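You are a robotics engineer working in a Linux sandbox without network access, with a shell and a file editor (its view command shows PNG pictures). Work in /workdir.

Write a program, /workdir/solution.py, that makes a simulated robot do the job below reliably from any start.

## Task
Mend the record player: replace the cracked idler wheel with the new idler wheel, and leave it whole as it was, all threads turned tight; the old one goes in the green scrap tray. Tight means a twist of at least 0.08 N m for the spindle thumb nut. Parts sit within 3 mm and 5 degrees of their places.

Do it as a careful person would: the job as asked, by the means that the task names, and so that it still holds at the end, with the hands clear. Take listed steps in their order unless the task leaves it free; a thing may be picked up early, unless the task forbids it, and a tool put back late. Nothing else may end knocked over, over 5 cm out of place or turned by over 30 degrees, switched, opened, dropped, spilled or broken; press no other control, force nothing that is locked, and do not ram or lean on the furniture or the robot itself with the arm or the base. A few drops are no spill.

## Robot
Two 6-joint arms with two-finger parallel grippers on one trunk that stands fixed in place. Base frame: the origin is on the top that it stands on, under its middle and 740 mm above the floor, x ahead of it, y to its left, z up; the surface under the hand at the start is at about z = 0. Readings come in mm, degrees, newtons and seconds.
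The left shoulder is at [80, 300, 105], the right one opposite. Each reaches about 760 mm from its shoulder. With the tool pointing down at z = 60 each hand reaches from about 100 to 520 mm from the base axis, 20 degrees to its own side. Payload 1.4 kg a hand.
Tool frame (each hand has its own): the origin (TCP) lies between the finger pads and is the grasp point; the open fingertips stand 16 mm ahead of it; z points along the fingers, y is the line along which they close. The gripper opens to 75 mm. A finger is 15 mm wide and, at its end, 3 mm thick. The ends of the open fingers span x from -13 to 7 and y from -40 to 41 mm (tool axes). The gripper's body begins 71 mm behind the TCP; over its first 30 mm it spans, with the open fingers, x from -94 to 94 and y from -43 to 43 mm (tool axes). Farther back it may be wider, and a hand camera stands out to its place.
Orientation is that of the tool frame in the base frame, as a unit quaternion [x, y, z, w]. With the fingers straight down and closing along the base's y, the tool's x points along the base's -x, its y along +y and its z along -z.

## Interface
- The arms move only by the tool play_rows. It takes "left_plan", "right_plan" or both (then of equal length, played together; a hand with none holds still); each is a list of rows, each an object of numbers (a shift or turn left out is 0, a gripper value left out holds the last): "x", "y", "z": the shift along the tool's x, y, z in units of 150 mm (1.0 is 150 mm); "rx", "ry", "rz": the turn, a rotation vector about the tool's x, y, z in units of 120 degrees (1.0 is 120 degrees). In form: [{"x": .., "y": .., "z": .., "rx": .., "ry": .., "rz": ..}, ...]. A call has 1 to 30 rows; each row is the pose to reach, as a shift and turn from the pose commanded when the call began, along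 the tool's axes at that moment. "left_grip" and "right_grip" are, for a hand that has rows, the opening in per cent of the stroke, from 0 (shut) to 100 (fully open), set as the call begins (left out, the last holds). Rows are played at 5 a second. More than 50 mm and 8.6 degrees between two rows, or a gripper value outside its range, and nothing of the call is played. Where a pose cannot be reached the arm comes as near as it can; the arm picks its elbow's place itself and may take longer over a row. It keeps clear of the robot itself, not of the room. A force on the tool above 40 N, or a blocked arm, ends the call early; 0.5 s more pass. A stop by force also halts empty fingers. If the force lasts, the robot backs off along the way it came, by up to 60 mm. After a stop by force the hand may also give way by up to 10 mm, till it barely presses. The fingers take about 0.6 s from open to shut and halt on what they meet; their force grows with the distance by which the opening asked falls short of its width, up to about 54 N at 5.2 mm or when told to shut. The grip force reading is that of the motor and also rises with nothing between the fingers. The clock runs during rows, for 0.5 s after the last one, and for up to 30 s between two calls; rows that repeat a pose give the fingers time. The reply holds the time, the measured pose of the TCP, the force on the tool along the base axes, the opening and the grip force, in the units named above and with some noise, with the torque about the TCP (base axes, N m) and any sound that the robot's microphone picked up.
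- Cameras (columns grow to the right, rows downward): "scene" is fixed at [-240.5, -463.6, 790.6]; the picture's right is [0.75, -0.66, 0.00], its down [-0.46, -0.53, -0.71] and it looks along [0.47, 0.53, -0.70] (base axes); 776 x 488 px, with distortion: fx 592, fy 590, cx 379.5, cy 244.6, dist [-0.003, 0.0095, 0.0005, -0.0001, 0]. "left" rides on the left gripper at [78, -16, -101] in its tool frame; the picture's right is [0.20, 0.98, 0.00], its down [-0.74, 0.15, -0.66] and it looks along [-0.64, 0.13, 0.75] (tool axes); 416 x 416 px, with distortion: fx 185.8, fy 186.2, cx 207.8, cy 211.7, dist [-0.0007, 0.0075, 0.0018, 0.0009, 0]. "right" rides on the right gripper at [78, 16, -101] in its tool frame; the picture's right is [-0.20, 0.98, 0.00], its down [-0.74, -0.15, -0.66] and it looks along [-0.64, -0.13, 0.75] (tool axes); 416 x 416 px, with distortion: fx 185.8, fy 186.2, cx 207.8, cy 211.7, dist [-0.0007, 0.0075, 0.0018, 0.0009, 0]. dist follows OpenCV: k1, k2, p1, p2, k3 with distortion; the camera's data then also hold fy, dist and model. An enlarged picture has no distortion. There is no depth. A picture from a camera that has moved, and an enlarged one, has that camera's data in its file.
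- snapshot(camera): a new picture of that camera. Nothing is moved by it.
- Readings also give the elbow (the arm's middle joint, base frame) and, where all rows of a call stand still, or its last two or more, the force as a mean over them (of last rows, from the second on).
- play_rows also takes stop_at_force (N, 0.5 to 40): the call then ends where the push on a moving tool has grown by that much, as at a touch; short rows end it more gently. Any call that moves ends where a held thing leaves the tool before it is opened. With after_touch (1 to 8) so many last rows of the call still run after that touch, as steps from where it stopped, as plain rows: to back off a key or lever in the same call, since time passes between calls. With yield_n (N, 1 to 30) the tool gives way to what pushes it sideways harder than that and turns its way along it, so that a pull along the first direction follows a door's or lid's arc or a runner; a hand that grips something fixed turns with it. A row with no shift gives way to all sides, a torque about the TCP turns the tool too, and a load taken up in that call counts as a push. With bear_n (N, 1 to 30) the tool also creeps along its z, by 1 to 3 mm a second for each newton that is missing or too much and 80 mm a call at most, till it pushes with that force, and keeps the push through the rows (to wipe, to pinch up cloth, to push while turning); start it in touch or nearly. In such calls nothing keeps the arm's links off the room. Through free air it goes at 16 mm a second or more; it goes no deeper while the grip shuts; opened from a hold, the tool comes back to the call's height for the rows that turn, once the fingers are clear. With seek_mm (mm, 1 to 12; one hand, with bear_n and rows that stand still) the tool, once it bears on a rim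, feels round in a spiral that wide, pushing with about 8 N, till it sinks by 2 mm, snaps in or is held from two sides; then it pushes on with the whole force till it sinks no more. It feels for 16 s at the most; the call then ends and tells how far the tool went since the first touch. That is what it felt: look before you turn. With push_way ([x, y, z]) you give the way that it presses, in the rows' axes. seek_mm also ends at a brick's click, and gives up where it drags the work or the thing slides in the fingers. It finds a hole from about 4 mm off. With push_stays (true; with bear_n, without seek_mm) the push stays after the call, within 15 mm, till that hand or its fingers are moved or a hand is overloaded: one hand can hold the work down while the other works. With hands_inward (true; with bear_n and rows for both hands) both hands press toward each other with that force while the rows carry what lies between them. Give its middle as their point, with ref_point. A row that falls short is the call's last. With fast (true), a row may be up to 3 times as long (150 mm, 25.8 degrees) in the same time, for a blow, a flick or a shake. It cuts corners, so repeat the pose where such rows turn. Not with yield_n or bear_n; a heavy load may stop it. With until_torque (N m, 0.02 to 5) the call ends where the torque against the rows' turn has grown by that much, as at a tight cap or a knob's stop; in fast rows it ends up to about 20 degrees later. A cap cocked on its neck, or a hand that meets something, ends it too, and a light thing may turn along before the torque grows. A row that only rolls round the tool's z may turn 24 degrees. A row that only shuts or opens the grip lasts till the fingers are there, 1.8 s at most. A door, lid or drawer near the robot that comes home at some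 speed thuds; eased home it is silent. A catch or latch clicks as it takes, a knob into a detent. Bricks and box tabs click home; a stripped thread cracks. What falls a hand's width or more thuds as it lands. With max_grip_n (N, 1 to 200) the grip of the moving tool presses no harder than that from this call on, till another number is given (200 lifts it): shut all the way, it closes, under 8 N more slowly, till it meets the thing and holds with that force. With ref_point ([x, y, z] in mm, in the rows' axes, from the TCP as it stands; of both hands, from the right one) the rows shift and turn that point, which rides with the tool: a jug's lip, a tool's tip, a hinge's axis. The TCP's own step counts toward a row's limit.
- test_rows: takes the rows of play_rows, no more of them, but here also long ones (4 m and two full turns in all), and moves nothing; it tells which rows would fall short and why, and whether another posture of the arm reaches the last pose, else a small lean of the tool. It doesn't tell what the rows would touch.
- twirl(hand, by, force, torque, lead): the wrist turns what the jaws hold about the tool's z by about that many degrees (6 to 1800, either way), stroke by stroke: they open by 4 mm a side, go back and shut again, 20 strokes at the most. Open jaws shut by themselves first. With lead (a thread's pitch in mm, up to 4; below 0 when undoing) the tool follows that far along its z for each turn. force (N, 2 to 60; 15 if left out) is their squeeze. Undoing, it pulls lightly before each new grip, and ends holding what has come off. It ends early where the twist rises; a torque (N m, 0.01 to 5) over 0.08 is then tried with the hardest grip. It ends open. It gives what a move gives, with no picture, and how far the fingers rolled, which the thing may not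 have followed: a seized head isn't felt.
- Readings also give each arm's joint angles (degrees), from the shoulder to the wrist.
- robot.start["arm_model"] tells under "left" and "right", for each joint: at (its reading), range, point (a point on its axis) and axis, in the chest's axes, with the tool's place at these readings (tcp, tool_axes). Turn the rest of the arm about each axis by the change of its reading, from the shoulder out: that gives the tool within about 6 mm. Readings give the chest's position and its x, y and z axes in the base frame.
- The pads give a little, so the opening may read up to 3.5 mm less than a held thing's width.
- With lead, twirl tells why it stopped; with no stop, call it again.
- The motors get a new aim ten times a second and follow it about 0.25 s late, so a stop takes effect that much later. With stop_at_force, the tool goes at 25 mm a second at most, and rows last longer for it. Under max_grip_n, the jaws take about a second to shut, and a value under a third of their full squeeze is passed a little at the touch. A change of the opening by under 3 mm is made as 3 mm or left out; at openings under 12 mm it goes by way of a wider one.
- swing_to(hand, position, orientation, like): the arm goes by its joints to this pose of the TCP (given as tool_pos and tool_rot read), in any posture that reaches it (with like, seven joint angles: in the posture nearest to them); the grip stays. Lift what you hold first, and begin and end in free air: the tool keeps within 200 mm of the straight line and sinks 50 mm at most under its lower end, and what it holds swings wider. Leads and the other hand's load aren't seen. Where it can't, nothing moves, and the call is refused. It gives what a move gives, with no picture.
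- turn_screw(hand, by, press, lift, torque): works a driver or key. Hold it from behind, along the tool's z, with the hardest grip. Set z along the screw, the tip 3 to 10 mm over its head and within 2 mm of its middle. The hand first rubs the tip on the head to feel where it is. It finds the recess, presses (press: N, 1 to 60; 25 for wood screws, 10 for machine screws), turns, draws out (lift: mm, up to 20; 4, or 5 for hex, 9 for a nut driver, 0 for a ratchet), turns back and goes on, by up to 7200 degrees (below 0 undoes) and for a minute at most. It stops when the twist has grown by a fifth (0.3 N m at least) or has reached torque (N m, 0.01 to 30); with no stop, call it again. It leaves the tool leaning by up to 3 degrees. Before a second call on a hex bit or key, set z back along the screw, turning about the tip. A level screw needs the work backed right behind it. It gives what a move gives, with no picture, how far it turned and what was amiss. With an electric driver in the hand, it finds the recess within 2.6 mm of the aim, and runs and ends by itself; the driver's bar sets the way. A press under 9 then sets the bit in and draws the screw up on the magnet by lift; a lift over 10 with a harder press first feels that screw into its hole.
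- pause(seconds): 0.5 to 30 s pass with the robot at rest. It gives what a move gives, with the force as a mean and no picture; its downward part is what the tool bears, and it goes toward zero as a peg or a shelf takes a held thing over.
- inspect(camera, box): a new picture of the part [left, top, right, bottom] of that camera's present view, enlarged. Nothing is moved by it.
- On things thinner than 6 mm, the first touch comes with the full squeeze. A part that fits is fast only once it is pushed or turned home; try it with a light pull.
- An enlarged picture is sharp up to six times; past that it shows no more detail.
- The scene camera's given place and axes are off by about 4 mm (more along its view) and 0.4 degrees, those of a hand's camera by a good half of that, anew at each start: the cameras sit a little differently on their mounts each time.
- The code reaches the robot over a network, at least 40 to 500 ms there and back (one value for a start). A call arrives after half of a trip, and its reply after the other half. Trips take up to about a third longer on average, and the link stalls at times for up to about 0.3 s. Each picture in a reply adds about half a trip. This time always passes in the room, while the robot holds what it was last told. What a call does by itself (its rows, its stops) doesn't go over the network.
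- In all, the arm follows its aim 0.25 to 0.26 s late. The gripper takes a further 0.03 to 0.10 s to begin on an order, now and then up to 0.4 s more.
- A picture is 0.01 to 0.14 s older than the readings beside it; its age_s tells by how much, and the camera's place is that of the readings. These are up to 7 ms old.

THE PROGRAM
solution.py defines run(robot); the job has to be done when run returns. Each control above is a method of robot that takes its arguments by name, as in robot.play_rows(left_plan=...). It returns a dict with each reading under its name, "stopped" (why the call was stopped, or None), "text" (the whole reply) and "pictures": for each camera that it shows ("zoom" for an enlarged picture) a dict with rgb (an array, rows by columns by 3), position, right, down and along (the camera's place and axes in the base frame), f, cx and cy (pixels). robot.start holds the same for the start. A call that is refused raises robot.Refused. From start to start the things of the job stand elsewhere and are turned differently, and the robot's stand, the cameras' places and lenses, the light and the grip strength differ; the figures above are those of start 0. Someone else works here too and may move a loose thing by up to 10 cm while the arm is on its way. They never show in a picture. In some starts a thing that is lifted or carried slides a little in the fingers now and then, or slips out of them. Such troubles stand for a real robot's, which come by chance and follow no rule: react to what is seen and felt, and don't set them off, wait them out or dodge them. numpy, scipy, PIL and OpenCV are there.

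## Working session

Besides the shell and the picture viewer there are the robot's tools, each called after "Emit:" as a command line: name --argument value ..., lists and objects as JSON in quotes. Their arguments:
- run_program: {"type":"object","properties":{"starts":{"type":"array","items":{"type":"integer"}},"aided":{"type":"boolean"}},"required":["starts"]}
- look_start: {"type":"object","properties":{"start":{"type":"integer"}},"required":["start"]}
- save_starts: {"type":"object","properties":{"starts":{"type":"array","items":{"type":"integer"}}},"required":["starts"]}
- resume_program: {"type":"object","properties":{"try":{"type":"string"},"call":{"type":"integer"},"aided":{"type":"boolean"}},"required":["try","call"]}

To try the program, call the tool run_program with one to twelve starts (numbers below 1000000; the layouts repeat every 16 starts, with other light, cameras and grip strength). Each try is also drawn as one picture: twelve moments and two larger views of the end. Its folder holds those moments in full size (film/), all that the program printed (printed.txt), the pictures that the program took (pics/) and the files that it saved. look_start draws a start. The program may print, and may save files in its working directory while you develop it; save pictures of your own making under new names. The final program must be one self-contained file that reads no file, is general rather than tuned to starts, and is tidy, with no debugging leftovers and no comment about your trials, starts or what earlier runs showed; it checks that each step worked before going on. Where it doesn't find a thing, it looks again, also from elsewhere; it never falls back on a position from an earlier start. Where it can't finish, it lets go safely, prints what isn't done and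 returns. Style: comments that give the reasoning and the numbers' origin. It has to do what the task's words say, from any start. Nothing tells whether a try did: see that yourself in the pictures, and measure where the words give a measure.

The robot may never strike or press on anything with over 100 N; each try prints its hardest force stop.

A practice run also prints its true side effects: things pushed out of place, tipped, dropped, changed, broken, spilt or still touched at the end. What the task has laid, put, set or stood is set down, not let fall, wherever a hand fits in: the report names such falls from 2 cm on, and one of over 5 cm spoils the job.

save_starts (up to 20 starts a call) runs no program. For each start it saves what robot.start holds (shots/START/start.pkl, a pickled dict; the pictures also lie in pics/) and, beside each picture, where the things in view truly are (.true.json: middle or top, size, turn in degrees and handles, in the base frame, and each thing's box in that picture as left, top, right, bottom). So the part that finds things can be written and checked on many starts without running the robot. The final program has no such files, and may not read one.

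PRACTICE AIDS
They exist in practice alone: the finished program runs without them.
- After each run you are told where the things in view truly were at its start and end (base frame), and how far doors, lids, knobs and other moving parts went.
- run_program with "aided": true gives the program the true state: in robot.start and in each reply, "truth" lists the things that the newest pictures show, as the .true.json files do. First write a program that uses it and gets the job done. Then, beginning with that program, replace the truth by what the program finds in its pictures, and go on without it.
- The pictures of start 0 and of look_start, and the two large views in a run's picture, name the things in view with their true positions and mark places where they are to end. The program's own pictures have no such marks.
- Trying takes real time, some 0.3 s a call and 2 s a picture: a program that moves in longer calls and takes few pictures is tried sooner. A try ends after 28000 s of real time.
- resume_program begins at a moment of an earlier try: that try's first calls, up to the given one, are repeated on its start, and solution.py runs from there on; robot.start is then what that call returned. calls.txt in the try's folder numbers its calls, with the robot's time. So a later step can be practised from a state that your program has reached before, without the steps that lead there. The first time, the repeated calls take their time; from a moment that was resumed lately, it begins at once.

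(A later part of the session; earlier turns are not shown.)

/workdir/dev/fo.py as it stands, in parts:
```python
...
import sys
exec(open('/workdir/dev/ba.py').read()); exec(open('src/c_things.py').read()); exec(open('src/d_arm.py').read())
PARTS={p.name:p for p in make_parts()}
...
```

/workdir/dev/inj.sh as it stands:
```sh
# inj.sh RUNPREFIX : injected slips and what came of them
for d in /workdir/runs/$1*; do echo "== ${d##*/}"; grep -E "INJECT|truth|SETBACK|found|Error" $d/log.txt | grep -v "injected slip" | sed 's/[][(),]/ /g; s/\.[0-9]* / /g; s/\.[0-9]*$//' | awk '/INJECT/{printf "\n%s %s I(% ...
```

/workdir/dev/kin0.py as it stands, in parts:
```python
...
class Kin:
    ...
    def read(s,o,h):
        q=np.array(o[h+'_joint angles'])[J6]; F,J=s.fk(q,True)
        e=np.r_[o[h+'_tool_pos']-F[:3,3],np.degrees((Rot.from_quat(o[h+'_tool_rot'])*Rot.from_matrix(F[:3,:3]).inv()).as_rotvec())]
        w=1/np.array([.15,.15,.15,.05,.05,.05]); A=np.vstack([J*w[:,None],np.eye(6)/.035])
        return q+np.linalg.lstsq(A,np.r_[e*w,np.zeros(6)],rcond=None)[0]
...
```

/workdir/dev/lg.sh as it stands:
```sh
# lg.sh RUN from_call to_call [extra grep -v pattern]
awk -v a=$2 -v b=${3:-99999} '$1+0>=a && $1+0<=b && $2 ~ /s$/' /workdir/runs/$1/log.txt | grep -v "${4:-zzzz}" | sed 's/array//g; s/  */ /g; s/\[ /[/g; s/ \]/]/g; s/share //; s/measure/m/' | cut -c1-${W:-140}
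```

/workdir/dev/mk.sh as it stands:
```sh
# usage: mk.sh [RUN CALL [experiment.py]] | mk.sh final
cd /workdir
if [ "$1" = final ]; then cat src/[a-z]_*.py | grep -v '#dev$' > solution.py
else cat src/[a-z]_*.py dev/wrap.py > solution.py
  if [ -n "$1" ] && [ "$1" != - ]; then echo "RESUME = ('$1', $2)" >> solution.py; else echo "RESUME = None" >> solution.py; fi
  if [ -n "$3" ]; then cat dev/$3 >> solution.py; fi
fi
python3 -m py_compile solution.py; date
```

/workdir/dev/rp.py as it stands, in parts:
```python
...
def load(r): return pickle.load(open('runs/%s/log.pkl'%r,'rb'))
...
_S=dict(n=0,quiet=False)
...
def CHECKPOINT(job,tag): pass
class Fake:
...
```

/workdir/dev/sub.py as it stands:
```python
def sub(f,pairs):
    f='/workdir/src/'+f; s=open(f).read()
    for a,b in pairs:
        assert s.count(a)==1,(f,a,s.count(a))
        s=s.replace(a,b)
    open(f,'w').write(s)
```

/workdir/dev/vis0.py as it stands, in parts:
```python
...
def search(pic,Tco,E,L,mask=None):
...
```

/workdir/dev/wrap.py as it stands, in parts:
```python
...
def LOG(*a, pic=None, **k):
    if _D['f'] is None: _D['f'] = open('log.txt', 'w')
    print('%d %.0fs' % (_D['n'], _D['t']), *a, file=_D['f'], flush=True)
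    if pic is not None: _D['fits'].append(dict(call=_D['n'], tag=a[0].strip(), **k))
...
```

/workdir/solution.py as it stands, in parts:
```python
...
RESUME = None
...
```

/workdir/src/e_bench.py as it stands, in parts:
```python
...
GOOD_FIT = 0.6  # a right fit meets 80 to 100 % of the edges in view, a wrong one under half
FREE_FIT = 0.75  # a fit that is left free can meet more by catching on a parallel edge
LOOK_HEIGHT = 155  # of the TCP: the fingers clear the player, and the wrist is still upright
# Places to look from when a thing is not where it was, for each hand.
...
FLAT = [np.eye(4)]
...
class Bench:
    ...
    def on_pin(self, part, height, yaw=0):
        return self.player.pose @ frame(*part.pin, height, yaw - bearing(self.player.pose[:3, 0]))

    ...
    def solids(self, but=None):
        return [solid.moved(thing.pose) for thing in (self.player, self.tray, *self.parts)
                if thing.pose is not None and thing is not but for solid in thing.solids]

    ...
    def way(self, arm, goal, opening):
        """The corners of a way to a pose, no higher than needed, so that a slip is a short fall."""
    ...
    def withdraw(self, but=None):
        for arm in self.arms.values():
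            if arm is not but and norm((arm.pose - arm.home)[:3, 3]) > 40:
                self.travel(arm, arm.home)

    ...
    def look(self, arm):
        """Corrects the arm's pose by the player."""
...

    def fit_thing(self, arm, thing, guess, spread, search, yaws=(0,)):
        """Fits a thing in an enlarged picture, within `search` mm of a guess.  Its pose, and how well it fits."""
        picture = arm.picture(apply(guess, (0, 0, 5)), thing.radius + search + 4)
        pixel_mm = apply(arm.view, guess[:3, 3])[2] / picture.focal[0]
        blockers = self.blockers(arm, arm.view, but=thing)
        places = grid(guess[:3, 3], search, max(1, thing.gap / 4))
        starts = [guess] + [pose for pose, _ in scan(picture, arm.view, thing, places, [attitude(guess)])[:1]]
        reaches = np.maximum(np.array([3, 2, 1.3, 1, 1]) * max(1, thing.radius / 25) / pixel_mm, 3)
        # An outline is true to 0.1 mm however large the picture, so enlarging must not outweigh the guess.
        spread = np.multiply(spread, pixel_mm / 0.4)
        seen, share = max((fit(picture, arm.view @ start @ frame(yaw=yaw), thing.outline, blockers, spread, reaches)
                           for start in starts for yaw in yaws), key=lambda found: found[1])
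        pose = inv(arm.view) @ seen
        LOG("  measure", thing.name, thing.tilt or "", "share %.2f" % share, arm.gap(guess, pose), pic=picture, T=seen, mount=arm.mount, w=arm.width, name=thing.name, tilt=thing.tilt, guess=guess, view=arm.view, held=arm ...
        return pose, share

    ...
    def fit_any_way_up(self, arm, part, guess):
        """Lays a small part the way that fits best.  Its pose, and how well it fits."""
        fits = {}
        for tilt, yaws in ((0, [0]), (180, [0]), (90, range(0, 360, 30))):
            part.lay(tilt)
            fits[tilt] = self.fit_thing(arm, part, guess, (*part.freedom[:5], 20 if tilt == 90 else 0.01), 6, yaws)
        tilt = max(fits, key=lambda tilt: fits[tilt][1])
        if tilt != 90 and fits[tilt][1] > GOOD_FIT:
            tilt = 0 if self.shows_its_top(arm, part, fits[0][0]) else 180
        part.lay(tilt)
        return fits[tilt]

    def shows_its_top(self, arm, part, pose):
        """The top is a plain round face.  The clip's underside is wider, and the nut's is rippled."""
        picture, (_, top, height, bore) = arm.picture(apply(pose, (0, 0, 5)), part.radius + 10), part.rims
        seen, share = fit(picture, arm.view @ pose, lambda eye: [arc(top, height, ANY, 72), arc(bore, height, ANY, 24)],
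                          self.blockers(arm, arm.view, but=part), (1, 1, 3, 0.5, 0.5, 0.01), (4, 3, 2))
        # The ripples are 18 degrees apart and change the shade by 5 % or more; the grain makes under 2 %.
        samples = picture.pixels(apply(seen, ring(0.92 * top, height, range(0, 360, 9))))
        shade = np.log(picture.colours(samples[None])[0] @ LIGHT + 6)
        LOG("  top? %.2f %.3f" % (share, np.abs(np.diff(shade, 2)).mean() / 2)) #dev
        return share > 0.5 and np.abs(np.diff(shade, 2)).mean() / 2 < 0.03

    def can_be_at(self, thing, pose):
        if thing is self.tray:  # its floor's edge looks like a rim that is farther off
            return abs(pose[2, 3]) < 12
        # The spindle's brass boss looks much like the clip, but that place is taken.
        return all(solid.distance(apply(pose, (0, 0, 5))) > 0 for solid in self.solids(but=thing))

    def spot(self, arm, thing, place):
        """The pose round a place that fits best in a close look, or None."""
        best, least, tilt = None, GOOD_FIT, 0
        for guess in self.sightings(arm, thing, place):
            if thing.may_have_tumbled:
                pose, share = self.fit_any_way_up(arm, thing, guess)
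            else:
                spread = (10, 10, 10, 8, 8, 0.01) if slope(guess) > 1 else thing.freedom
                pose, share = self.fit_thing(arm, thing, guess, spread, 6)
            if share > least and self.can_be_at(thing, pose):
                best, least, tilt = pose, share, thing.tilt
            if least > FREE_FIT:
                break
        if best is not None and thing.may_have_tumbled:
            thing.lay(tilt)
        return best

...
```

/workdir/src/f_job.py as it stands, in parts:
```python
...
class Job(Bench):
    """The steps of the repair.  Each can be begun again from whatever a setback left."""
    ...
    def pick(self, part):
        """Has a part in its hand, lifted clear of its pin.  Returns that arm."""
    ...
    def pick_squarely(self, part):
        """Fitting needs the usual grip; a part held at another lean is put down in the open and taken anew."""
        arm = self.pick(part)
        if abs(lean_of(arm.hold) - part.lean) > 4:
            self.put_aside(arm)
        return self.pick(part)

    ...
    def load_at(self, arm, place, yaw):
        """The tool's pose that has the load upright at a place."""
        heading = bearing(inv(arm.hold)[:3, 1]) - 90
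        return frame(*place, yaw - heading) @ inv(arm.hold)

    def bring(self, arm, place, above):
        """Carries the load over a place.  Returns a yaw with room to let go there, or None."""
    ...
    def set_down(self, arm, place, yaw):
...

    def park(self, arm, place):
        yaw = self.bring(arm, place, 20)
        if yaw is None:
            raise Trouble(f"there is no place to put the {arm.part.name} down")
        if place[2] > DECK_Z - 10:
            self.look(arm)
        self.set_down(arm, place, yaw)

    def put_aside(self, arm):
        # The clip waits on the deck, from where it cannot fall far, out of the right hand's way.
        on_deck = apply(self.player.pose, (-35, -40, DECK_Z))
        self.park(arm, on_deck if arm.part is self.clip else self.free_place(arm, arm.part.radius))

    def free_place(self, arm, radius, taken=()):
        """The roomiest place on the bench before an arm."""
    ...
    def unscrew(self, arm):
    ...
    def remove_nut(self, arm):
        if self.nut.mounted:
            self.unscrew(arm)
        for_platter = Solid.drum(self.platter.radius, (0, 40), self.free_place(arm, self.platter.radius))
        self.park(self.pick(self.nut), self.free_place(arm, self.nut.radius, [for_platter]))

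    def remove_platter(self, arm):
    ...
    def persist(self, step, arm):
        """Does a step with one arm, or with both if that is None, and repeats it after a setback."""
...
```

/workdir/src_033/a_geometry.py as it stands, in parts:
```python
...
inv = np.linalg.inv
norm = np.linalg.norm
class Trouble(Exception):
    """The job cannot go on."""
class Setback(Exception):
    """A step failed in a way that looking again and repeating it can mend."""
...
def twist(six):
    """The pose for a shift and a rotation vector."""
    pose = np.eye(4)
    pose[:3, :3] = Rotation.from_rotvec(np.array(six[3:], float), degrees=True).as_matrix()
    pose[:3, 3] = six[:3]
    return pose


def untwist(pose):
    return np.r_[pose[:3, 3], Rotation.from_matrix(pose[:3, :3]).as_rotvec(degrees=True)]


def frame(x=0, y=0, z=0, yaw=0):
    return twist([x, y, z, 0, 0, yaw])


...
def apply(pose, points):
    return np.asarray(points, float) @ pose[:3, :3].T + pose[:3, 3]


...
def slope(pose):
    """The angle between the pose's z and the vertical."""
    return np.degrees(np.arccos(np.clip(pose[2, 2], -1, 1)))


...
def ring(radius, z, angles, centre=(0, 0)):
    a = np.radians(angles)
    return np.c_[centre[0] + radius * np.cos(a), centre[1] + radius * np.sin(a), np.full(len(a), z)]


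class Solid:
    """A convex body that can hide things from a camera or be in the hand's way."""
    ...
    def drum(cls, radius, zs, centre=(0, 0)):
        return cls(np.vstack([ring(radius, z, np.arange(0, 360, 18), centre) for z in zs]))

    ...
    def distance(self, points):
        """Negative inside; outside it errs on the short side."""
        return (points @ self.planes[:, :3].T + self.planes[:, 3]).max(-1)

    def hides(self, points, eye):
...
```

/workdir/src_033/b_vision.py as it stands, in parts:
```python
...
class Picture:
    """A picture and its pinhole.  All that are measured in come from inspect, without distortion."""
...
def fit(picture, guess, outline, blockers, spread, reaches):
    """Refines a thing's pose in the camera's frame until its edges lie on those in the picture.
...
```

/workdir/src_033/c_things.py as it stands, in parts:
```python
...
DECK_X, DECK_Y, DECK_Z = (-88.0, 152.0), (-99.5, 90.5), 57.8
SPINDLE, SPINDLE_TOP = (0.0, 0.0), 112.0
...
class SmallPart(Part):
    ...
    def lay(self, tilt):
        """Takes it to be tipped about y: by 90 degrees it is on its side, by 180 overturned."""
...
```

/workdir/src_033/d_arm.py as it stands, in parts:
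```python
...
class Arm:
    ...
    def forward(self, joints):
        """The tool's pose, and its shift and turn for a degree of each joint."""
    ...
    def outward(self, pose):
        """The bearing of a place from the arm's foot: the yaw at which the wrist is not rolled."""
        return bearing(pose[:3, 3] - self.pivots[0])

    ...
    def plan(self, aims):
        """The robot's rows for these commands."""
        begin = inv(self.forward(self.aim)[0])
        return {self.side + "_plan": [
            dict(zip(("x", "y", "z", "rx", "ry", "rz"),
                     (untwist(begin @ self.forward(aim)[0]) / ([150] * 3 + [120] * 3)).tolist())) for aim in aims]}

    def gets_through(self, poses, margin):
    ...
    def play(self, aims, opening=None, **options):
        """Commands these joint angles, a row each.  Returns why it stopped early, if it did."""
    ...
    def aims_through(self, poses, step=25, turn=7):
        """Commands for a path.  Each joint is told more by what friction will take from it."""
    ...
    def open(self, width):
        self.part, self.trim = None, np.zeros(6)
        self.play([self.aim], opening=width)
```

```bash
cd /workdir && python3 - <<'E'
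import glob,re,numpy as np,collections
D=collections.defaultdict(list)
for f in glob.glob('runs/029*/log.txt')+glob.glob('runs/030*/log.txt'):
    for l in open(f):
        m=re.search(r'measure (.*?) +share ([\d.]+)',l)
        if m: D[m.group(1)].append((float(m.group(2)),f[5:17],l.split()[0]))
        m=re.search(r'player (\w+) share ([\d.]+) ([\d.]+)',l)
        if m: D['player'].append((min(float(m.group(2)),float(m.group(3))),f[5:17],l.split()[0]))
for k,v in D.items():
    s=np.array([x[0] for x in v]); print(k,len(s),np.percentile(s,[0,1,5,25,50]).round(2),(s<=0.6).sum(),(s<=0.68).sum(), [x for x in sorted(v)[:8] if x[0]<.66] if k in('thumb nut','idler clip') else '')
E
grep -c SETBACK runs/029*/log.txt runs/030*/log.txt | grep -v ':0'; grep -h SETBACK runs/029*/log.txt runs/030*/log.txt
```

```text
player 1838 [0.07 0.71 0.84 0.91 0.95] 9 15 
thumb nut 883 [0.   0.1  0.68 0.85 0.89] 38 47 [(0.0, '029_start103', '385'), (0.0, '029_start112', '337'), (0.0, '030_start116', '435'), (0.0, '030_start116', '464'), (0.0, '030_start116', '465'), (0.0, '030_start120', '388'), (0.08, '030_start123', '441'), (0.09, '030_start116', '454')]
platter 397 [0.13 0.86 0.88 0.91 0.95] 1 1 
idler clip 380 [0.67 0.74 0.78 0.81 0.86] 0 2 []
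scrap tray 50 [0.71 0.72 0.77 0.83 0.85] 0 0 
cracked wheel 181 [0.86 0.91 0.99 1.   1.  ] 0 0 
new wheel 468 [0.01 0.22 0.88 0.95 0.99] 11 11 
spindle 23 [0.59 0.59 0.59 0.62 0.66] 4 17 
runs/029_start102/log.txt:1
runs/029_start104/log.txt:1
runs/029_start107/log.txt:2
runs/029_start111/log.txt:1
runs/030_start116/log.txt:1
runs/030_start120/log.txt:2
runs/030_start123/log.txt:1
runs/030_start124/log.txt:1
runs/030_start125/log.txt:1
211 294s SETBACK the new wheel is not where it was
122 184s SETBACK the platter slipped out of the fingers
218 276s SETBACK the hand does not get to the new wheel
377 400s SETBACK the platter is not where it was
122 221s SETBACK the platter slipped out of the fingers
419 420s SETBACK the thumb nut slipped out of the fingers
236 303s SETBACK the arm's own body is in its way
251 313s SETBACK the arm's own body is in its way
232 307s SETBACK the hand does not get to the new wheel
330 402s SETBACK the platter is not home
193 310s SETBACK the new wheel is not where it was
```

```bash
cd /workdir && python3 - <<'E'
exec(open('/workdir/dev/sub.py').read())
sub('e_bench.py',[
("""    def fit_thing(self, arm, thing, guess, spread, search, yaws=(0,)):
""","""    def fit_thing(self, arm, thing, guess, spread, search, turns=FLAT):
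"""),
("""        seen, share = max((fit(picture, arm.view @ start @ frame(yaw=yaw), thing.outline, blockers, spread, reaches)
                           for start in starts for yaw in yaws), key=lambda found: found[1])
""","""        seen, share = max((fit(picture, arm.view @ start @ turn, thing.outline, blockers, spread, reaches)
                           for start in starts for turn in turns), key=lambda found: found[1])
"""),
("""        fits = {}
        for tilt, yaws in ((0, [0]), (180, [0]), (90, range(0, 360, 30))):
            part.lay(tilt)
            fits[tilt] = self.fit_thing(arm, part, guess, (*part.freedom[:5], 20 if tilt == 90 else 0.01), 6, yaws)
        tilt = max(fits, key=lambda tilt: fits[tilt][1])
        if tilt != 90 and fits[tilt][1] > GOOD_FIT:
            tilt = 0 if self.shows_its_top(arm, part, fits[0][0]) else 180
        part.lay(tilt)
        return fits[tilt]
""","""        def laid(tilt, turns, freedom):
            part.lay(tilt)
            part.outline = part.outline_as_laid
            return self.fit_thing(arm, part, guess, part.freedom[:3] + freedom, 6, turns)

        middle = frame(z=part.height / 2)
        slants = [middle @ twist([0, 0, 0, *turn]) @ inv(middle) for turn in ring(22, 0, range(0, 360, 60))]
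        ends, share = None, 0
        # Freedom to slant makes even a part that lies flat fit better, by up to a sixth of its edges.
        for turns, freedom, handicap in ((FLAT, 1, 0), (FLAT + slants, 15, 0.17)):
            if share < 1 - handicap:
                poses, shares = zip(*(laid(tilt, turns, (freedom, freedom, 0.01)) for tilt in (0, 180)))
                if max(shares) - handicap >= share:
                    ends, share = poses, max(shares) - handicap
        on_its_side = laid(90, [frame(yaw=yaw) for yaw in range(0, 360, 30)], (1, 1, 20))
        if on_its_side[1] > share:
            return on_its_side
        overturned = share > GOOD_FIT and not self.shows_its_top(arm, part, ends[0])
        part.lay(180 * overturned)
        return ends[overturned], share
"""),
("""    def can_be_at(self, thing, pose):
""","""    def can_be_at(self, arm, thing, pose):
"""),
("""        # The spindle's brass boss looks much like the clip, but that place is taken.
        return all(solid.distance(apply(pose, (0, 0, 5))) > 0 for solid in self.solids(but=thing))
""","""        # The spindle's brass boss looks much like the clip, but that place is taken; and an outline
        # that is mostly hidden fits anything.
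        return not any(solid.hides(apply(pose, [(0, 0, 5)]), inv(arm.view)[:3, 3]) for solid in self.solids(but=thing))
"""),
("self.can_be_at(thing, pose)","self.can_be_at(arm, thing, pose)"),
("""        if best is not None and thing.may_have_tumbled:
            thing.lay(tilt)
""","""        if thing.may_have_tumbled:
            thing.lay(tilt)
"""),
])
E
cat > dev/t_cls2.py <<'E'
exec(open('/workdir/dev/rp.py').read()); _S['quiet']=True
S=pickle.load(open('dev/set.pkl','rb')); L=load('036_start64'); job=Job(Fake(L,0,0)); P={p.name:p for p in job.parts}
for p in job.parts: p.pose=None
class A: part=None
seenk=set()
for s in sorted(S,key=lambda s:(s['name'],-1 if s['tilt'] is None else s['tilt'])):
    k=(s['run'],s['tilt'],s['name'],tuple((inv(s['view'])[:3,3]/20).round()))
    if k in seenk: continue
    seenk.add(k); a=A(); a.view=s['view']; a.mount=s['mount']; a.width=s['w']; a.picture=lambda *x:Picture(s['shot']); part=P[s['name']]
    pose,share=job.fit_any_way_up(a,part,s['guess']); t=s['tilt']
    got=slope(pose@part.posture); good=(share<=.6) if t is None else share>.6 and abs(got-t)<7
    if not good: print(s['run'],s['call'],s['name'],t,'-> %.2f %.0f'%(share,got),flush=True)
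print(len(seenk))
E
time python3 dev/t_cls2.py
```

```text
Traceback (most recent call last):
  File "/workdir/dev/t_cls2.py", line 10, in <module>
    pose,share=job.fit_any_way_up(a,part,s['guess']); t=s['tilt']
               ~~~~~~~~~~~~~~~~~~^^^^^^^^^^^^^^^^^^^
  File "src/e_bench.py", line 386, in fit_any_way_up
    poses, shares = zip(*(laid(tilt, turns, (freedom, freedom, 0.01)) for tilt in (0, 180)))
                    ~~~^^^^^^^^^^^^^^^^^^^^^^^^^^^^^^^^^^^^^^^^^^^^^^^^^^^^^^^^^^^^^^^^^^^^^
  File "src/e_bench.py", line 386, in <genexpr>
    poses, shares = zip(*(laid(tilt, turns, (freedom, freedom, 0.01)) for tilt in (0, 180)))
                          ~~~~^^^^^^^^^^^^^^^^^^^^^^^^^^^^^^^^^^^^^^^
  File "src/e_bench.py", line 378, in laid
    return self.fit_thing(arm, part, guess, part.freedom[:3] + freedom, 6, turns)
           ~~~~~~~~~~~~~~^^^^^^^^^^^^^^^^^^^^^^^^^^^^^^^^^^^^^^^^^^^^^^^^^^^^^^^^
  File "src/e_bench.py", line 284, in fit_thing
    LOG("  measure", thing.name, thing.tilt or "", "share %.2f" % share, arm.gap(guess, pose), pic=picture, T=seen, mount=arm.mount, w=arm.width, name=thing.name, tilt=thing.tilt, guess=guess, view=arm.view, held=arm.part is thing) #dev
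                                                                         ^^^^^^^
AttributeError: 'A' object has no attribute 'gap'

real	0m1.849s
user	0m1.316s
sys	0m0.398s
```

```bash
cd /workdir && python3 - <<'E'
import re
s=open('/workdir/src/e_bench.py').read()
a=s.index("        middle = frame(z=part.height / 2)\n        slants"); b=s.index("    def shows_its_top")
s=s[:a]+'''        (upright, share), (overturned, other) = (laid(tilt, FLAT, (1, 1, 0.01)) for tilt in (0, 180))
        share = max(share, other)
        if share < 1 - SLANT_GAIN:
            middle = frame(z=part.height / 2)
            slants = FLAT + [middle @ twist([0, 0, 0, *turn]) @ inv(middle) for turn in ring(22, 0, range(0, 360, 60))]
            poses, shares = zip(*(laid(tilt, slants, (15, 15, 0.01)) for tilt in (0, 180)))
            if max(shares) - SLANT_GAIN > share:
                (upright, overturned), share = poses, max(shares) - SLANT_GAIN
        on_its_side, other = laid(90, [frame(yaw=yaw) for yaw in range(0, 360, 30)], (1, 1, 20))
        if other > share:
            return on_its_side, other
        part.lay(180 if share > GOOD_FIT and not self.shows_its_top(arm, part, upright) else 0)
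        return overturned if part.tilt else upright, share

'''+s[b:]
s=s.replace("LOOK_HEIGHT = 155","SLANT_GAIN = 0.17  # so much better fits even a small part that lies flat, once it is free to slant\nLOOK_HEIGHT = 155")
open('/workdir/src/e_bench.py','w').write(s)
E
sed -i 's/^class A: part=None/class A: part=None; gap=staticmethod(Arm.gap)/' dev/t_cls2.py; time python3 dev/t_cls2.py
```

```text
036_start73 455 idler clip 11 -> 0.79 21
036_start67 165 idler clip 25 -> 0.55 20
036_start67 203 idler clip 25 -> 0.69 0
036_start67 303 idler clip 25 -> 0.54 23
036_start67 590 idler clip 25 -> 0.55 23
036_start66 112 thumb nut None -> 0.65 16
036_start71 691 thumb nut 0 -> 0.64 9
036_start66 149 thumb nut 144 -> 0.41 90
86
real	2m3.587s
user	2m3.287s
sys	0m0.357s
```

```bash
cd /workdir && cat > dev/x12.py <<'E'
# repeated drops of the clip (checkpoint 7) or nut (checkpoint 9) along the carrying path
N=10
def truth_of(job,part):
    o=job.robot.snapshot(camera='scene')
    LOG("  truth",[(t['centre'],t['tilt']) for t in o.get('truth',[]) if part.name.split()[-1] in t['name']])
def EXPERIMENT(job,tag):
    arm=job.arms['left']; job.withdraw(but=arm); part=job.clip if tag==7 else job.nut; rng=np.random.default_rng(RESUME[1])
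    for k in range(N):
        todo=[True]
        def step(arm):
            job.pick_squarely(part)
            if todo.pop() if todo else False:
                top=job.on_pin(part,part.entry+14 if tag==7 else SPINDLE_TOP+30); arm.offset=arm.surveyed
                goal=job.load_at(arm,top[:3,3],arm.outward(top)+rng.uniform(-40,40))
                aims=arm.aims_through(job.way(arm,goal,0)); u=rng.uniform(.3,1)*(len(aims)-1); k=int(u)
                arm.play(aims[:k+1]+[aims[k]+(u-k)*(aims[k+1]-aims[k])])
                LOG("INJECT",part.name,(arm.pose@arm.hold)[:3,3]); arm.part=None
                arm.play([arm.aim]+aims[k+1:k+3],opening=part.width+10); arm.play([arm.aim],opening=0)
                part.pose=frame(*(arm.pose@arm.hold)[:3,3]); arm.trim=np.zeros(6); truth_of(job,part)
                raise Setback("injected slip")
            job.put_aside(arm)
        def step2(arm):
            if part.mounted and tag==9: job.unscrew(arm)
            step(arm)
        try: job.persist(step2,arm)
        except Trouble as e:
            LOG("SETBACK TROUBLE",e); truth_of(job,part); return
        truth_of(job,part); CHECKPOINT(job,tag)
E
grep -h CHECKPOINT runs/030_start11[3-5]/log.txt runs/030_start11[789]/log.txt | grep -E 'POINT (7|9)$'; sh dev/mk.sh 030_start116 334 x12.py
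```

```text
264 356s === CHECKPOINT 7
332 429s === CHECKPOINT 9
234 320s === CHECKPOINT 7
307 394s === CHECKPOINT 9
220 322s === CHECKPOINT 7
293 401s === CHECKPOINT 9
242 300s === CHECKPOINT 7
316 365s === CHECKPOINT 9
274 403s === CHECKPOINT 7
339 484s === CHECKPOINT 9
271 331s === CHECKPOINT 7
341 398s === CHECKPOINT 9
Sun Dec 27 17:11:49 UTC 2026
```

Emit:
resume_program --try "030_start116" --call 334 --aided true

```text
start 116: the program ran to its end; ended at 1068 s after 816 calls; force stops 0; side effects: none; picture: runs/037_start116/film.png
truly, at the start (base frame, mm): portable record player middle [249.0, 72.0, 56.0], turned -103.0 degrees; new idler wheel middle [152.0, -244.0, 5.0], turned -78.0 degrees; turntable platter middle [260.0, 103.0, 82.0], turned -103.0 degrees; spindle thumb nut middle [260.0, 103.0, 108.0], turned -103.0 degrees; scrap top [263.0, -175.0, 4.0], turned -90.0 degrees; tent card middle [428.0, -400.0, 25.0], turned -90.0 degrees; green scrap tray middle [263.0, -175.0, 11.0], turned -90.0 degrees; finished oil lamp middle [448.0, -520.0, 111.0], turned -120.0 degrees; shade ring middle [208.0, -390.0, 5.0], turned -70.0 degrees; leaflet middle [501.0, -5.0, 133.0], turned -91.0 degrees; china lamp font middle [178.0, -580.0, 48.0], turned -90.0 degrees; lamp burner middle [81.0, -446.0, 20.0], turned 50.0 degrees
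truly, at the end (base frame, mm): portable record player middle [249.0, 72.0, 56.0], turned -103.0 degrees; new idler wheel middle [215.0, 75.0, 66.0], turned -58.0 degrees; turntable platter middle [264.0, 318.0, 20.0], turned -52.0 degrees; idler clip middle [227.0, 147.0, 63.0], turned -62.0 degrees; spindle thumb nut middle [340.0, 222.0, 6.0], turned -39.0 degrees; cracked idler wheel middle [255.0, -178.0, 9.0], turned -149.0 degrees; scrap top [263.0, -175.0, 4.0], turned -90.0 degrees; shade ring middle [208.0, -390.0, 5.0], turned -70.0 degrees; green scrap tray middle [263.0, -175.0, 11.0], turned -90.0 degrees; tent card middle [428.0, -400.0, 25.0], turned -90.0 degrees; lamp burner middle [81.0, -446.0, 20.0], turned 50.0 degrees; finished oil lamp middle [448.0, -520.0, 111.0], turned -120.0 degrees; leaflet middle [501.0, -5.0, 133.0], turned -91.0 degrees; china lamp font middle [178.0, -580.0, 48.0], turned -90.0 degrees
```

```bash
cd /workdir && sh dev/inj.sh 037_; sh dev/mk.sh 030_start116 402 x12.py
```

```text
== 037_start116

354 idler I(219,103,92) T(217,118,63/0) F(209,116,57/0) T(230,147,63/0)
417 idler I(219,109,93) T(224,111,63/0) F(217,112,57/0) T(228,147,63/0)
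473 idler I(222,106,92) T(229,114,63/0) F(221,112,57/0) T(229,147,63/0)
539 idler I(211,72,93) T(215,75,78/0) T(229,149,63/0) F(221,148,57/0)
596 idler I(211,77,94) T(228,121,63/0) F(220,118,57/0) T(229,146,63/0)
662 idler I(217,90,93) T(240,61,63/180) F(233,59,57/180) !688 the idler clip is not where it was F(233,60,57/180) !708 the idler clip is not where it was F(233,61,57/180) T(228,148,63/0)
864 idler I(214,88,94) T(220,90,75/5) F(214,87,69/0) T(229,147,63/0)
929 idler I(212,78,93) T(233,127,65/90) F(227,124,57/90) !957 the idler clip is not where it was F(226,127,57/90) T(230,146,63/0)
1044 idler I(222,113,93) T(227,114,63/0) F(219,114,57/0) T(229,146,63/0)
1106 idler I(220,106,93) T(226,110,64/7) F(220,107,57/0) T(227,147,63/0)
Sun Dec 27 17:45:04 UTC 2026
```

Emit:
resume_program --try "030_start116" --call 402 --aided true

```text
start 116: the program ran to its end; ended at 469 s after 88 calls; force stops 0; side effects: rp nut is still touched; picture: runs/038_start116/film.png
truly, at the start (base frame, mm): portable record player middle [249.0, 72.0, 56.0], turned -103.0 degrees; new idler wheel middle [152.0, -244.0, 5.0], turned -78.0 degrees; turntable platter middle [260.0, 103.0, 82.0], turned -103.0 degrees; spindle thumb nut middle [260.0, 103.0, 108.0], turned -103.0 degrees; scrap top [263.0, -175.0, 4.0], turned -90.0 degrees; tent card middle [428.0, -400.0, 25.0], turned -90.0 degrees; green scrap tray middle [263.0, -175.0, 11.0], turned -90.0 degrees; finished oil lamp middle [448.0, -520.0, 111.0], turned -120.0 degrees; shade ring middle [208.0, -390.0, 5.0], turned -70.0 degrees; leaflet middle [501.0, -5.0, 133.0], turned -91.0 degrees; china lamp font middle [178.0, -580.0, 48.0], turned -90.0 degrees; lamp burner middle [81.0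, -446.0, 20.0], turned 50.0 degrees
truly, at the end (base frame, mm): portable record player middle [249.0, 72.0, 56.0], turned -103.0 degrees; turntable platter middle [260.0, 103.0, 82.0], turned -104.0 degrees; spindle thumb nut middle [289.0, 121.0, 113.0], turned 132.0 degrees; cracked idler wheel middle [255.0, -178.0, 9.0], turned -149.0 degrees; scrap top [263.0, -175.0, 4.0], turned -90.0 degrees; shade ring middle [208.0, -390.0, 5.0], turned -70.0 degrees; green scrap tray middle [263.0, -175.0, 11.0], turned -90.0 degrees; tent card middle [428.0, -400.0, 25.0], turned -90.0 degrees; leaflet middle [501.0, -5.0, 133.0], turned -91.0 degrees; lamp burner middle [81.0, -446.0, 20.0], turned 50.0 degrees; finished oil lamp middle [448.0, -520.0, 111.0], turned -120.0 degrees; china lamp font middle [178.0, -580.0, 48.0], turned -90.0 degrees
```

```bash
cd /workdir && sh dev/inj.sh 038_
```

```text
== 038_start116

417 thumb I(269,111,142) T(287,122,100/90) F(283,121,88/90) !452 the thumb nut is not where it was F(280,121,88/90) !489 TROUBLE there is no place to put the thumb T(289,121,113/90)
```

```bash
cd /workdir && W=170 sh dev/lg.sh 038_start116 417 500 'player left'; python3 dev/fo.py 4 038_start116:452,470,476,484
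```

```text
417 421s INJECT thumb nut [269.26 111.02 142.93]
420 424s !! snapshot ['taken']
420 424s truth [([287.0, 122.0, 100.0], 90)]
420 424s SETBACK injected slip
424 427s turn 0 slope 0 room 12.0 10
428 428s m thumb nut 0.27 [0.45 1.12 -1.06 -0. 0.01 -0.]
429 428s m thumb nut 0.19 [-0.33 1.19 -2.11 -0. 0. 0.]
430 428s m thumb nut 0.12 [0.45 -0.06 1.15 0. 0. -0.]
431 428s turn 0 slope 0 room 12.0 10
433 431s find thumb nut [260.62 107.61 102.] [(([288., 123., 88.]), 1.0), (([354., 96., 0.]), 0.84), (([351., 111., 0.]), 0.5)]
434 431s m thumb nut 0.34 [-0.41 -2.93 -1.36 -0.12 -0.04 0.]
435 431s m thumb nut 180 0.34 [0.14 -3.15 -2.33 0. 0.11 0.]
436 431s m thumb nut 0.40 [2.05 -3.98 0.56 -12.05 -25.48 0.46]
437 431s m thumb nut 180 0.40 [-1.22 -2.89 -1.76 0.52 4.8 -0.]
438 431s m thumb nut 90 0.74 [-4.93 -1.39 -1.19 -0.19 -0.05 -145.46]
439 431s m thumb nut 0.00 [0. 0. 0. 0. -0. 0.]
440 431s m thumb nut 180 0.00 [0. 0. 0. 0. -0. 0.]
441 431s m thumb nut 0.00 [0. 0. 0. 0. -0. 0.]
442 431s m thumb nut 180 0.00 [0. 0. 0. 0. -0. 0.]
443 431s m thumb nut 90 0.00 [0. 0. 0. 0. -0. 0.]
444 431s m thumb nut 0.00 [0. 0. 0. 0. -0. 0.]
445 431s m thumb nut 180 0.00 [0. 0. 0. 0. -0. 0.]
446 431s m thumb nut 0.00 [0. 0. 0. 0. -0. 0.]
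447 431s m thumb nut 180 0.00 [0. 0. 0. 0. -0. 0.]
448 431s m thumb nut 90 0.00 [0. 0. 0. 0. -0. 0.]
448 431s found thumb nut [283.44 121.22 88.] slope 90.0
449 431s turn 70 slope 30 room -6.1 10
452 441s m thumb nut 90 0.59 [-1.85 1.14 0.01 -0. 0. 0.]
452 441s SETBACK the thumb nut is not where it was
457 445s turn 0 slope 0 room 12.0 10
459 448s find thumb nut [283.44 121.22 88.] [(([282., 123., 88.]), 1.0), (([295., 112., 88.]), 0.42), (([264., 199., 0.]), 0.42)]
460 448s m thumb nut 0.36 [0.29 -3.26 1.87 0.02 -0.01 -0.]
461 448s m thumb nut 180 0.30 [1.46 -3.45 -0.11 0.03 -0.02 -0.]
462 448s m thumb nut 0.34 [-2.85 -2.2 -1. 8.58 22.19 0.71]
463 448s m thumb nut 180 0.34 [1.03 -0.95 -0.84 5.5 19.46 0.96]
464 448s m thumb nut 90 0.75 [-1.84 -1.27 0.74 0. -0.01 35.5]
464 448s found thumb nut [280.6 121.95 88.] slope 90.0
465 448s turn -102 slope 35 room -3.7 10
468 456s m thumb nut 90 0.71 [0.82 1.39 0.06 0. -0. 0.]
471 458s m thumb nut 90 0.65 [0.22 0.29 0.06 0. -0. -0.]
474 460s m thumb nut 90 0.63 [-1.37 -1.47 0.06 0. -0. 0.]
474 460s reach [-1.19 -2.45 0.62 -2.25 0.76 -2.12]
477 462s m thumb nut 90 0.65 [0.39 0.41 0.08 0. -0. 0.]
477 462s reach [0.31 -0.57 0.74 -1.8 0.48 -2.16]
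478 464s shut thumb nut 22.4
480 464s m thumb nut 90 0.54 [-0.61 0.7 0.02 0. -0. -0.]
480 464s hold [6.68 1.04 20.71]
481 466s lifted 13.6 of 15.0
481 466s tip -38.0 -18.45128984585702 [0.83 0. -0.55] [0.83 0.12 -0.55]
489 466s SETBACK TROUBLE there is no place to put the thumb nut down
490 466s !! snapshot ['taken']
490 466s truth [([289.0, 121.0, 113.0], 90)]Traceback (most recent call last):
  File "/workdir/dev/fo.py", line 24, in <module>
    p=pic(L,int(c.rstrip('r'))) ;
  File "/workdir/dev/fo.py", line 5, in pic
    def pic(L,n): return Picture(L['calls'][n][2]['pictures']['zoom'])
                                 ~~~~~~~~~~~~~~~~~~~~~~~~~~~~^^^^^^^^
KeyError: 'zoom'
```

```bash
cd /workdir && python3 - <<'E'
import pickle
d=pickle.load(open('/workdir/runs/038_start116/log.pkl','rb'))
print(d['calls'][481][2]['left_joint angles'],d['calls'][481][2]['left_tool_pos'])
for i in range(482,490):
    n,k,o=d['calls'][i]; print(i,n,len(k.get('left_plan',[])),o['text'][:420].replace('\n',' '))
E
```

```text
[27.5, 10.9, 0.0, 94.7, 86.6, 56.7, -117.0] [292.0, 113.3, 122.9]
482 test_rows 23 left hand would fall short: row 14 (row 14: joint 4 at its end (1 is at the shoulder); short by 8.0 mm and 238.0 degrees; another posture of the arm reaches the last pose)
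483 test_rows 23 left hand would fall short: row 15 (row 15: joint 4 at its end (1 is at the shoulder); short by 9.0 mm and 269.0 degrees; another posture of the arm reaches the last pose)
484 test_rows 23 left hand would fall short: row 14 (row 14: joint 4 at its end (1 is at the shoulder); short by 9.0 mm and 246.0 degrees; another posture of the arm reaches the last pose)
485 test_rows 23 left hand would fall short: row 13 (row 13: joint 4 at its end (1 is at the shoulder); short by 10.0 mm and 215.0 degrees; another posture of the arm reaches the last pose)
486 test_rows 23 left hand would fall short: row 14 (row 14: joint 4 at its end (1 is at the shoulder); short by 8.0 mm and 238.0 degrees; another posture of the arm reaches the last pose)
487 test_rows 23 left hand would fall short: row 15 (row 15: joint 4 at its end (1 is at the shoulder); short by 9.0 mm and 269.0 degrees; another posture of the arm reaches the last pose)
488 test_rows 23 left hand would fall short: row 14 (row 14: joint 4 at its end (1 is at the shoulder); short by 9.0 mm and 246.0 degrees; another posture of the arm reaches the last pose)
489 test_rows 23 left hand would fall short: row 13 (row 13: joint 4 at its end (1 is at the shoulder); short by 10.0 mm and 215.0 degrees; another posture of the arm reaches the last pose)
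```

```bash
cd /workdir && python3 - <<'E'
exec(open('/workdir/dev/sub.py').read())
sub('d_arm.py',[('''        begin = inv(self.forward(self.aim)[0])
        return {self.side + "_plan": [
            dict(zip(("x", "y", "z", "rx", "ry", "rz"),
                     (untwist(begin @ self.forward(aim)[0]) / ([150] * 3 + [120] * 3)).tolist())) for aim in aims]}
''','''        begin, turn, rows = inv(self.forward(self.aim)[0]), np.zeros(3), []
        for aim in aims:
            shift, short_way = untwist(begin @ self.forward(aim)[0]).reshape(2, 3)
            # Past half a turn the rotation vector has to go on growing, and not flip over.
            turn = short_way * (1 - 360 / norm(short_way)) if norm(short_way - turn) > 180 else short_way
            rows.append(dict(zip(("x", "y", "z", "rx", "ry", "rz"), np.r_[shift / 150, turn / 120].tolist())))
        return {self.side + "_plan": rows}
''')])
sub('f_job.py',[('''    def park(self, arm, place):
        yaw = self.bring(arm, place, 20)
        if yaw is None:
            raise Trouble(f"there is no place to put the {arm.part.name} down")
        if place[2] > DECK_Z - 10:
            self.look(arm)
        self.set_down(arm, place, yaw)

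    def put_aside(self, arm):
        # The clip waits on the deck, from where it cannot fall far, out of the right hand's way.
        on_deck = apply(self.player.pose, (-35, -40, DECK_Z))
        self.park(arm, on_deck if arm.part is self.clip else self.free_place(arm, arm.part.radius))
''','''    def put_aside(self, arm, taken=()):
        part = arm.part
        for on_deck in (part is self.clip, False, False, False):
            # The clip waits on the deck, from where it cannot fall far, out of the right hand's way.
            place = apply(self.player.pose, (-35, -40, DECK_Z)) if on_deck else self.free_place(arm, part.radius, taken)
            yaw = self.bring(arm, place, 20)
            if yaw is not None:
                if on_deck:
                    self.look(arm)
                return self.set_down(arm, place, yaw)
            taken = [*taken, Solid.drum(5, (0, 40), place)]
        raise Trouble(f"there is no place to put the {part.name} down")
'''),
("        self.park(self.pick(self.nut), self.free_place(arm, self.nut.radius, [for_platter]))\n","        self.put_aside(self.pick(self.nut), [for_platter])\n")])
E
grep -n 'park(' src/*.py; sh dev/mk.sh 030_start116 402 x12.py
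```

```text
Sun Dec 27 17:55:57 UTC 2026
```

Emit:
resume_program --try "030_start116" --call 402 --aided true

```text
start 116: the program ran to its end; ended at 920 s after 547 calls; force stops 0; side effects: none; picture: runs/039_start116/film.png
truly, at the start (base frame, mm): portable record player middle [249.0, 72.0, 56.0], turned -103.0 degrees; new idler wheel middle [152.0, -244.0, 5.0], turned -78.0 degrees; turntable platter middle [260.0, 103.0, 82.0], turned -103.0 degrees; spindle thumb nut middle [260.0, 103.0, 108.0], turned -103.0 degrees; scrap top [263.0, -175.0, 4.0], turned -90.0 degrees; tent card middle [428.0, -400.0, 25.0], turned -90.0 degrees; green scrap tray middle [263.0, -175.0, 11.0], turned -90.0 degrees; finished oil lamp middle [448.0, -520.0, 111.0], turned -120.0 degrees; shade ring middle [208.0, -390.0, 5.0], turned -70.0 degrees; leaflet middle [501.0, -5.0, 133.0], turned -91.0 degrees; china lamp font middle [178.0, -580.0, 48.0], turned -90.0 degrees; lamp burner middle [81.0, -446.0, 20.0], turned 50.0 degrees
truly, at the end (base frame, mm): portable record player middle [249.0, 72.0, 56.0], turned -103.0 degrees; turntable platter middle [260.0, 102.0, 82.0], turned -104.0 degrees; spindle thumb nut middle [298.0, 279.0, 6.0], turned 51.0 degrees; cracked idler wheel middle [255.0, -178.0, 9.0], turned -149.0 degrees; scrap top [263.0, -175.0, 4.0], turned -90.0 degrees; shade ring middle [208.0, -390.0, 5.0], turned -70.0 degrees; green scrap tray middle [263.0, -175.0, 11.0], turned -90.0 degrees; tent card middle [428.0, -400.0, 25.0], turned -90.0 degrees; lamp burner middle [81.0, -446.0, 20.0], turned 50.0 degrees; finished oil lamp middle [448.0, -520.0, 111.0], turned -120.0 degrees; china lamp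 font middle [178.0, -580.0, 48.0], turned -90.0 degrees; leaflet middle [501.0, -5.0, 133.0], turned -91.0 degrees
```

```bash
cd /workdir && sh dev/inj.sh 039_
```

```text
== 039_start116

417 thumb I(269,110,142) T(274,112,108/0) F(269,111,102/0) T(297,277,6/0)
478 thumb I(294,234,140) T(303,233,6/0) F(293,236,0/0) T(297,278,6/0)
527 thumb I(287,279,123) T(297,278,6/0) F(285,280,0/0) T(299,278,6/0)
576 thumb I(277,150,141) T(283,150,94/0) F(277,152,88/0) T(298,277,6/0)
627 thumb I(291,192,140) T(295,224,12/90) F(286,226,0/90) T(298,278,6/0)
700 thumb I(281,147,141) T(292,151,94/0) F(284,151,88/0) T(298,277,6/0)
753 thumb I(274,138,141) T(283,143,94/0) F(277,145,88/0) T(298,277,6/0)
806 thumb I(262,115,140) T(268,116,108/0) F(263,116,102/0) T(297,278,6/0)
864 thumb I(289,279,122) T(316,286,6/0) F(303,287,0/0) T(299,278,6/0)
913 thumb I(281,164,141) T(289,164,94/0) F(281,164,88/0) T(298,279,6/0)
```

```bash
cd /workdir && cp -r src src_039; sh dev/mk.sh 030_start117 316 x12.py
```

```text
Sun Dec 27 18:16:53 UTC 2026
```

Emit:
resume_program --try "030_start117" --call 316 --aided true

```text
start 117: the program ran to its end; ended at 1604 s after 1403 calls; force stops 0; side effects: none; picture: runs/040_start117/film.png
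truly, at the start (base frame, mm): portable record player middle [269.0, 64.0, 56.0], turned -94.0 degrees; new idler wheel middle [143.0, -203.0, 5.0], turned -115.0 degrees; turntable platter middle [275.0, 95.0, 82.0], turned -94.0 degrees; spindle thumb nut middle [275.0, 95.0, 108.0], turned -94.0 degrees; scrap top [263.0, -175.0, 4.0], turned -90.0 degrees; tent card middle [428.0, -400.0, 25.0], turned -90.0 degrees; green scrap tray middle [263.0, -175.0, 11.0], turned -90.0 degrees; finished oil lamp middle [448.0, -520.0, 111.0], turned -120.0 degrees; shade ring middle [208.0, -390.0, 5.0], turned -70.0 degrees; leaflet middle [506.0, -46.0, 133.0], turned -86.0 degrees; china lamp font middle [178.0, -580.0, 48.0], turned -90.0 degrees; lamp burner middle [81.0, -446.0, 20.0], turned 50.0 degrees
truly, at the end (base frame, mm): portable record player middle [269.0, 64.0, 56.0], turned -94.0 degrees; turntable platter middle [275.0, 95.0, 82.0], turned -93.0 degrees; spindle thumb nut middle [298.0, 272.0, 6.0], turned -151.0 degrees; cracked idler wheel middle [257.0, -178.0, 9.0], turned -147.0 degrees; scrap top [263.0, -175.0, 4.0], turned -90.0 degrees; shade ring middle [208.0, -390.0, 5.0], turned -70.0 degrees; green scrap tray middle [263.0, -175.0, 11.0], turned -90.0 degrees; tent card middle [428.0, -400.0, 25.0], turned -90.0 degrees; lamp burner middle [81.0, -446.0, 20.0], turned 50.0 degrees; finished oil lamp middle [448.0, -520.0, 111.0], turned -120.0 degrees; china lamp font middle [178.0, -580.0, 48.0], turned -90.0 degrees; leaflet middle [506.0, -46.0, 133.0], turned -86.0 degrees
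```

```bash
cd /workdir && sh dev/inj.sh 040_; sh dev/mk.sh 030_start119 271 x12.py
```

```text
== 040_start117

331 thumb I(331,220,141) T(331,213,6/180) F(322,209,0/180) !421 the thumb nut is out of reach F(290,271,0/90) T(295,272,6/0)
537 thumb I(294,192,141) T(333,198,6/180) F(323,194,0/180) !680 the thumb nut does not come upright F(289,270,0/90) T(295,272,6/0)
869 thumb I(280,128,141) T(290,136,94/0) F(281,133,88/0) T(296,271,6/0)
920 thumb I(275,113,139) T(300,145,94/180) F(290,141,88/180) T(297,273,6/0)
1061 thumb I(283,133,141) T(294,141,94/0) F(285,136,88/0) T(295,272,6/0)
1124 thumb I(273,108,141) T(285,123,100/90) F(277,119,88/90) !1232 the fingers did not close on the thumb nut F(276,122,88/90) T(295,271,6/0)
1313 thumb I(267,97,141) T(278,139,94/180) F(268,135,88/180) T(296,272,6/0)
1432 thumb I(273,110,143) T(290,147,94/180) F(280,144,88/180) T(295,272,6/0)
1541 thumb I(291,261,141) T(297,264,6/0) F(289,262,0/0) T(295,271,6/0)
1588 thumb I(294,200,140) T(303,204,6/0) F(294,202,0/0) !1608 the thumb nut is not where it was F(294,201,0/0) !1637 the thumb nut is not where it was F(294,201,0/0) !1655 the thumb nut is not where it was F(294,201,0/0) T(298,272,6/0)
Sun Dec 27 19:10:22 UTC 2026
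```

Emit:
resume_program --try "030_start119" --call 271 --aided true

```text
start 119: the program ran to its end; ended at 517 s after 219 calls; force stops 0; side effects: rp clip is still touched; picture: runs/041_start119/film.png
truly, at the start (base frame, mm): portable record player middle [248.0, 51.0, 56.0], turned -76.0 degrees; new idler wheel middle [70.0, -85.0, 5.0], turned -66.0 degrees; turntable platter middle [245.0, 83.0, 82.0], turned -76.0 degrees; spindle thumb nut middle [245.0, 83.0, 108.0], turned -76.0 degrees; scrap top [263.0, -175.0, 4.0], turned -90.0 degrees; tent card middle [428.0, -400.0, 25.0], turned -90.0 degrees; green scrap tray middle [263.0, -175.0, 11.0], turned -90.0 degrees; finished oil lamp middle [448.0, -520.0, 111.0], turned -120.0 degrees; leaflet middle [522.0, -99.0, 133.0], turned -93.0 degrees; shade ring middle [208.0, -390.0, 5.0], turned -70.0 degrees; china lamp font middle [178.0, -580.0, 48.0], turned -90.0 degrees; lamp burner middle [81.0, -446.0, 20.0], turned 50.0 degrees
truly, at the end (base frame, mm): portable record player middle [248.0, 51.0, 56.0], turned -76.0 degrees; new idler wheel middle [217.0, 38.0, 66.0], turned 32.0 degrees; turntable platter middle [246.0, 323.0, 20.0], turned -20.0 degrees; idler clip middle [193.0, 106.0, 81.0], turned 145.0 degrees; spindle thumb nut middle [340.0, 241.0, 6.0], turned -33.0 degrees; cracked idler wheel middle [257.0, -178.0, 9.0], turned -140.0 degrees; scrap top [263.0, -176.0, 4.0], turned -90.0 degrees; shade ring middle [208.0, -390.0, 5.0], turned -70.0 degrees; green scrap tray middle [263.0, -176.0, 11.0], turned -90.0 degrees; tent card middle [428.0, -400.0, 25.0], turned -90.0 degrees; lamp burner middle [81.0, -446.0, 20.0], turned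 50.0 degrees; finished oil lamp middle [448.0, -520.0, 111.0], turned -120.0 degrees; china lamp font middle [178.0, -580.0, 48.0], turned -90.0 degrees; leaflet middle [522.0, -99.0, 133.0], turned -93.0 degrees
```

```bash
cd /workdir && sh dev/inj.sh 041_
```

```text
== 041_start119

291 idler I(213,42,93) T(181,77,63/0) F(176,75,57/0) T(198,108,63/0)
357 idler I(208,70,94) T(209,75,63/0) F(206,73,57/0) T(199,110,63/0)
413 idler I(209,58,93) T(217,80,63/180) F(212,77,57/180) !489 TROUBLE there is no place to put the idler T(193,106,81/90)
```

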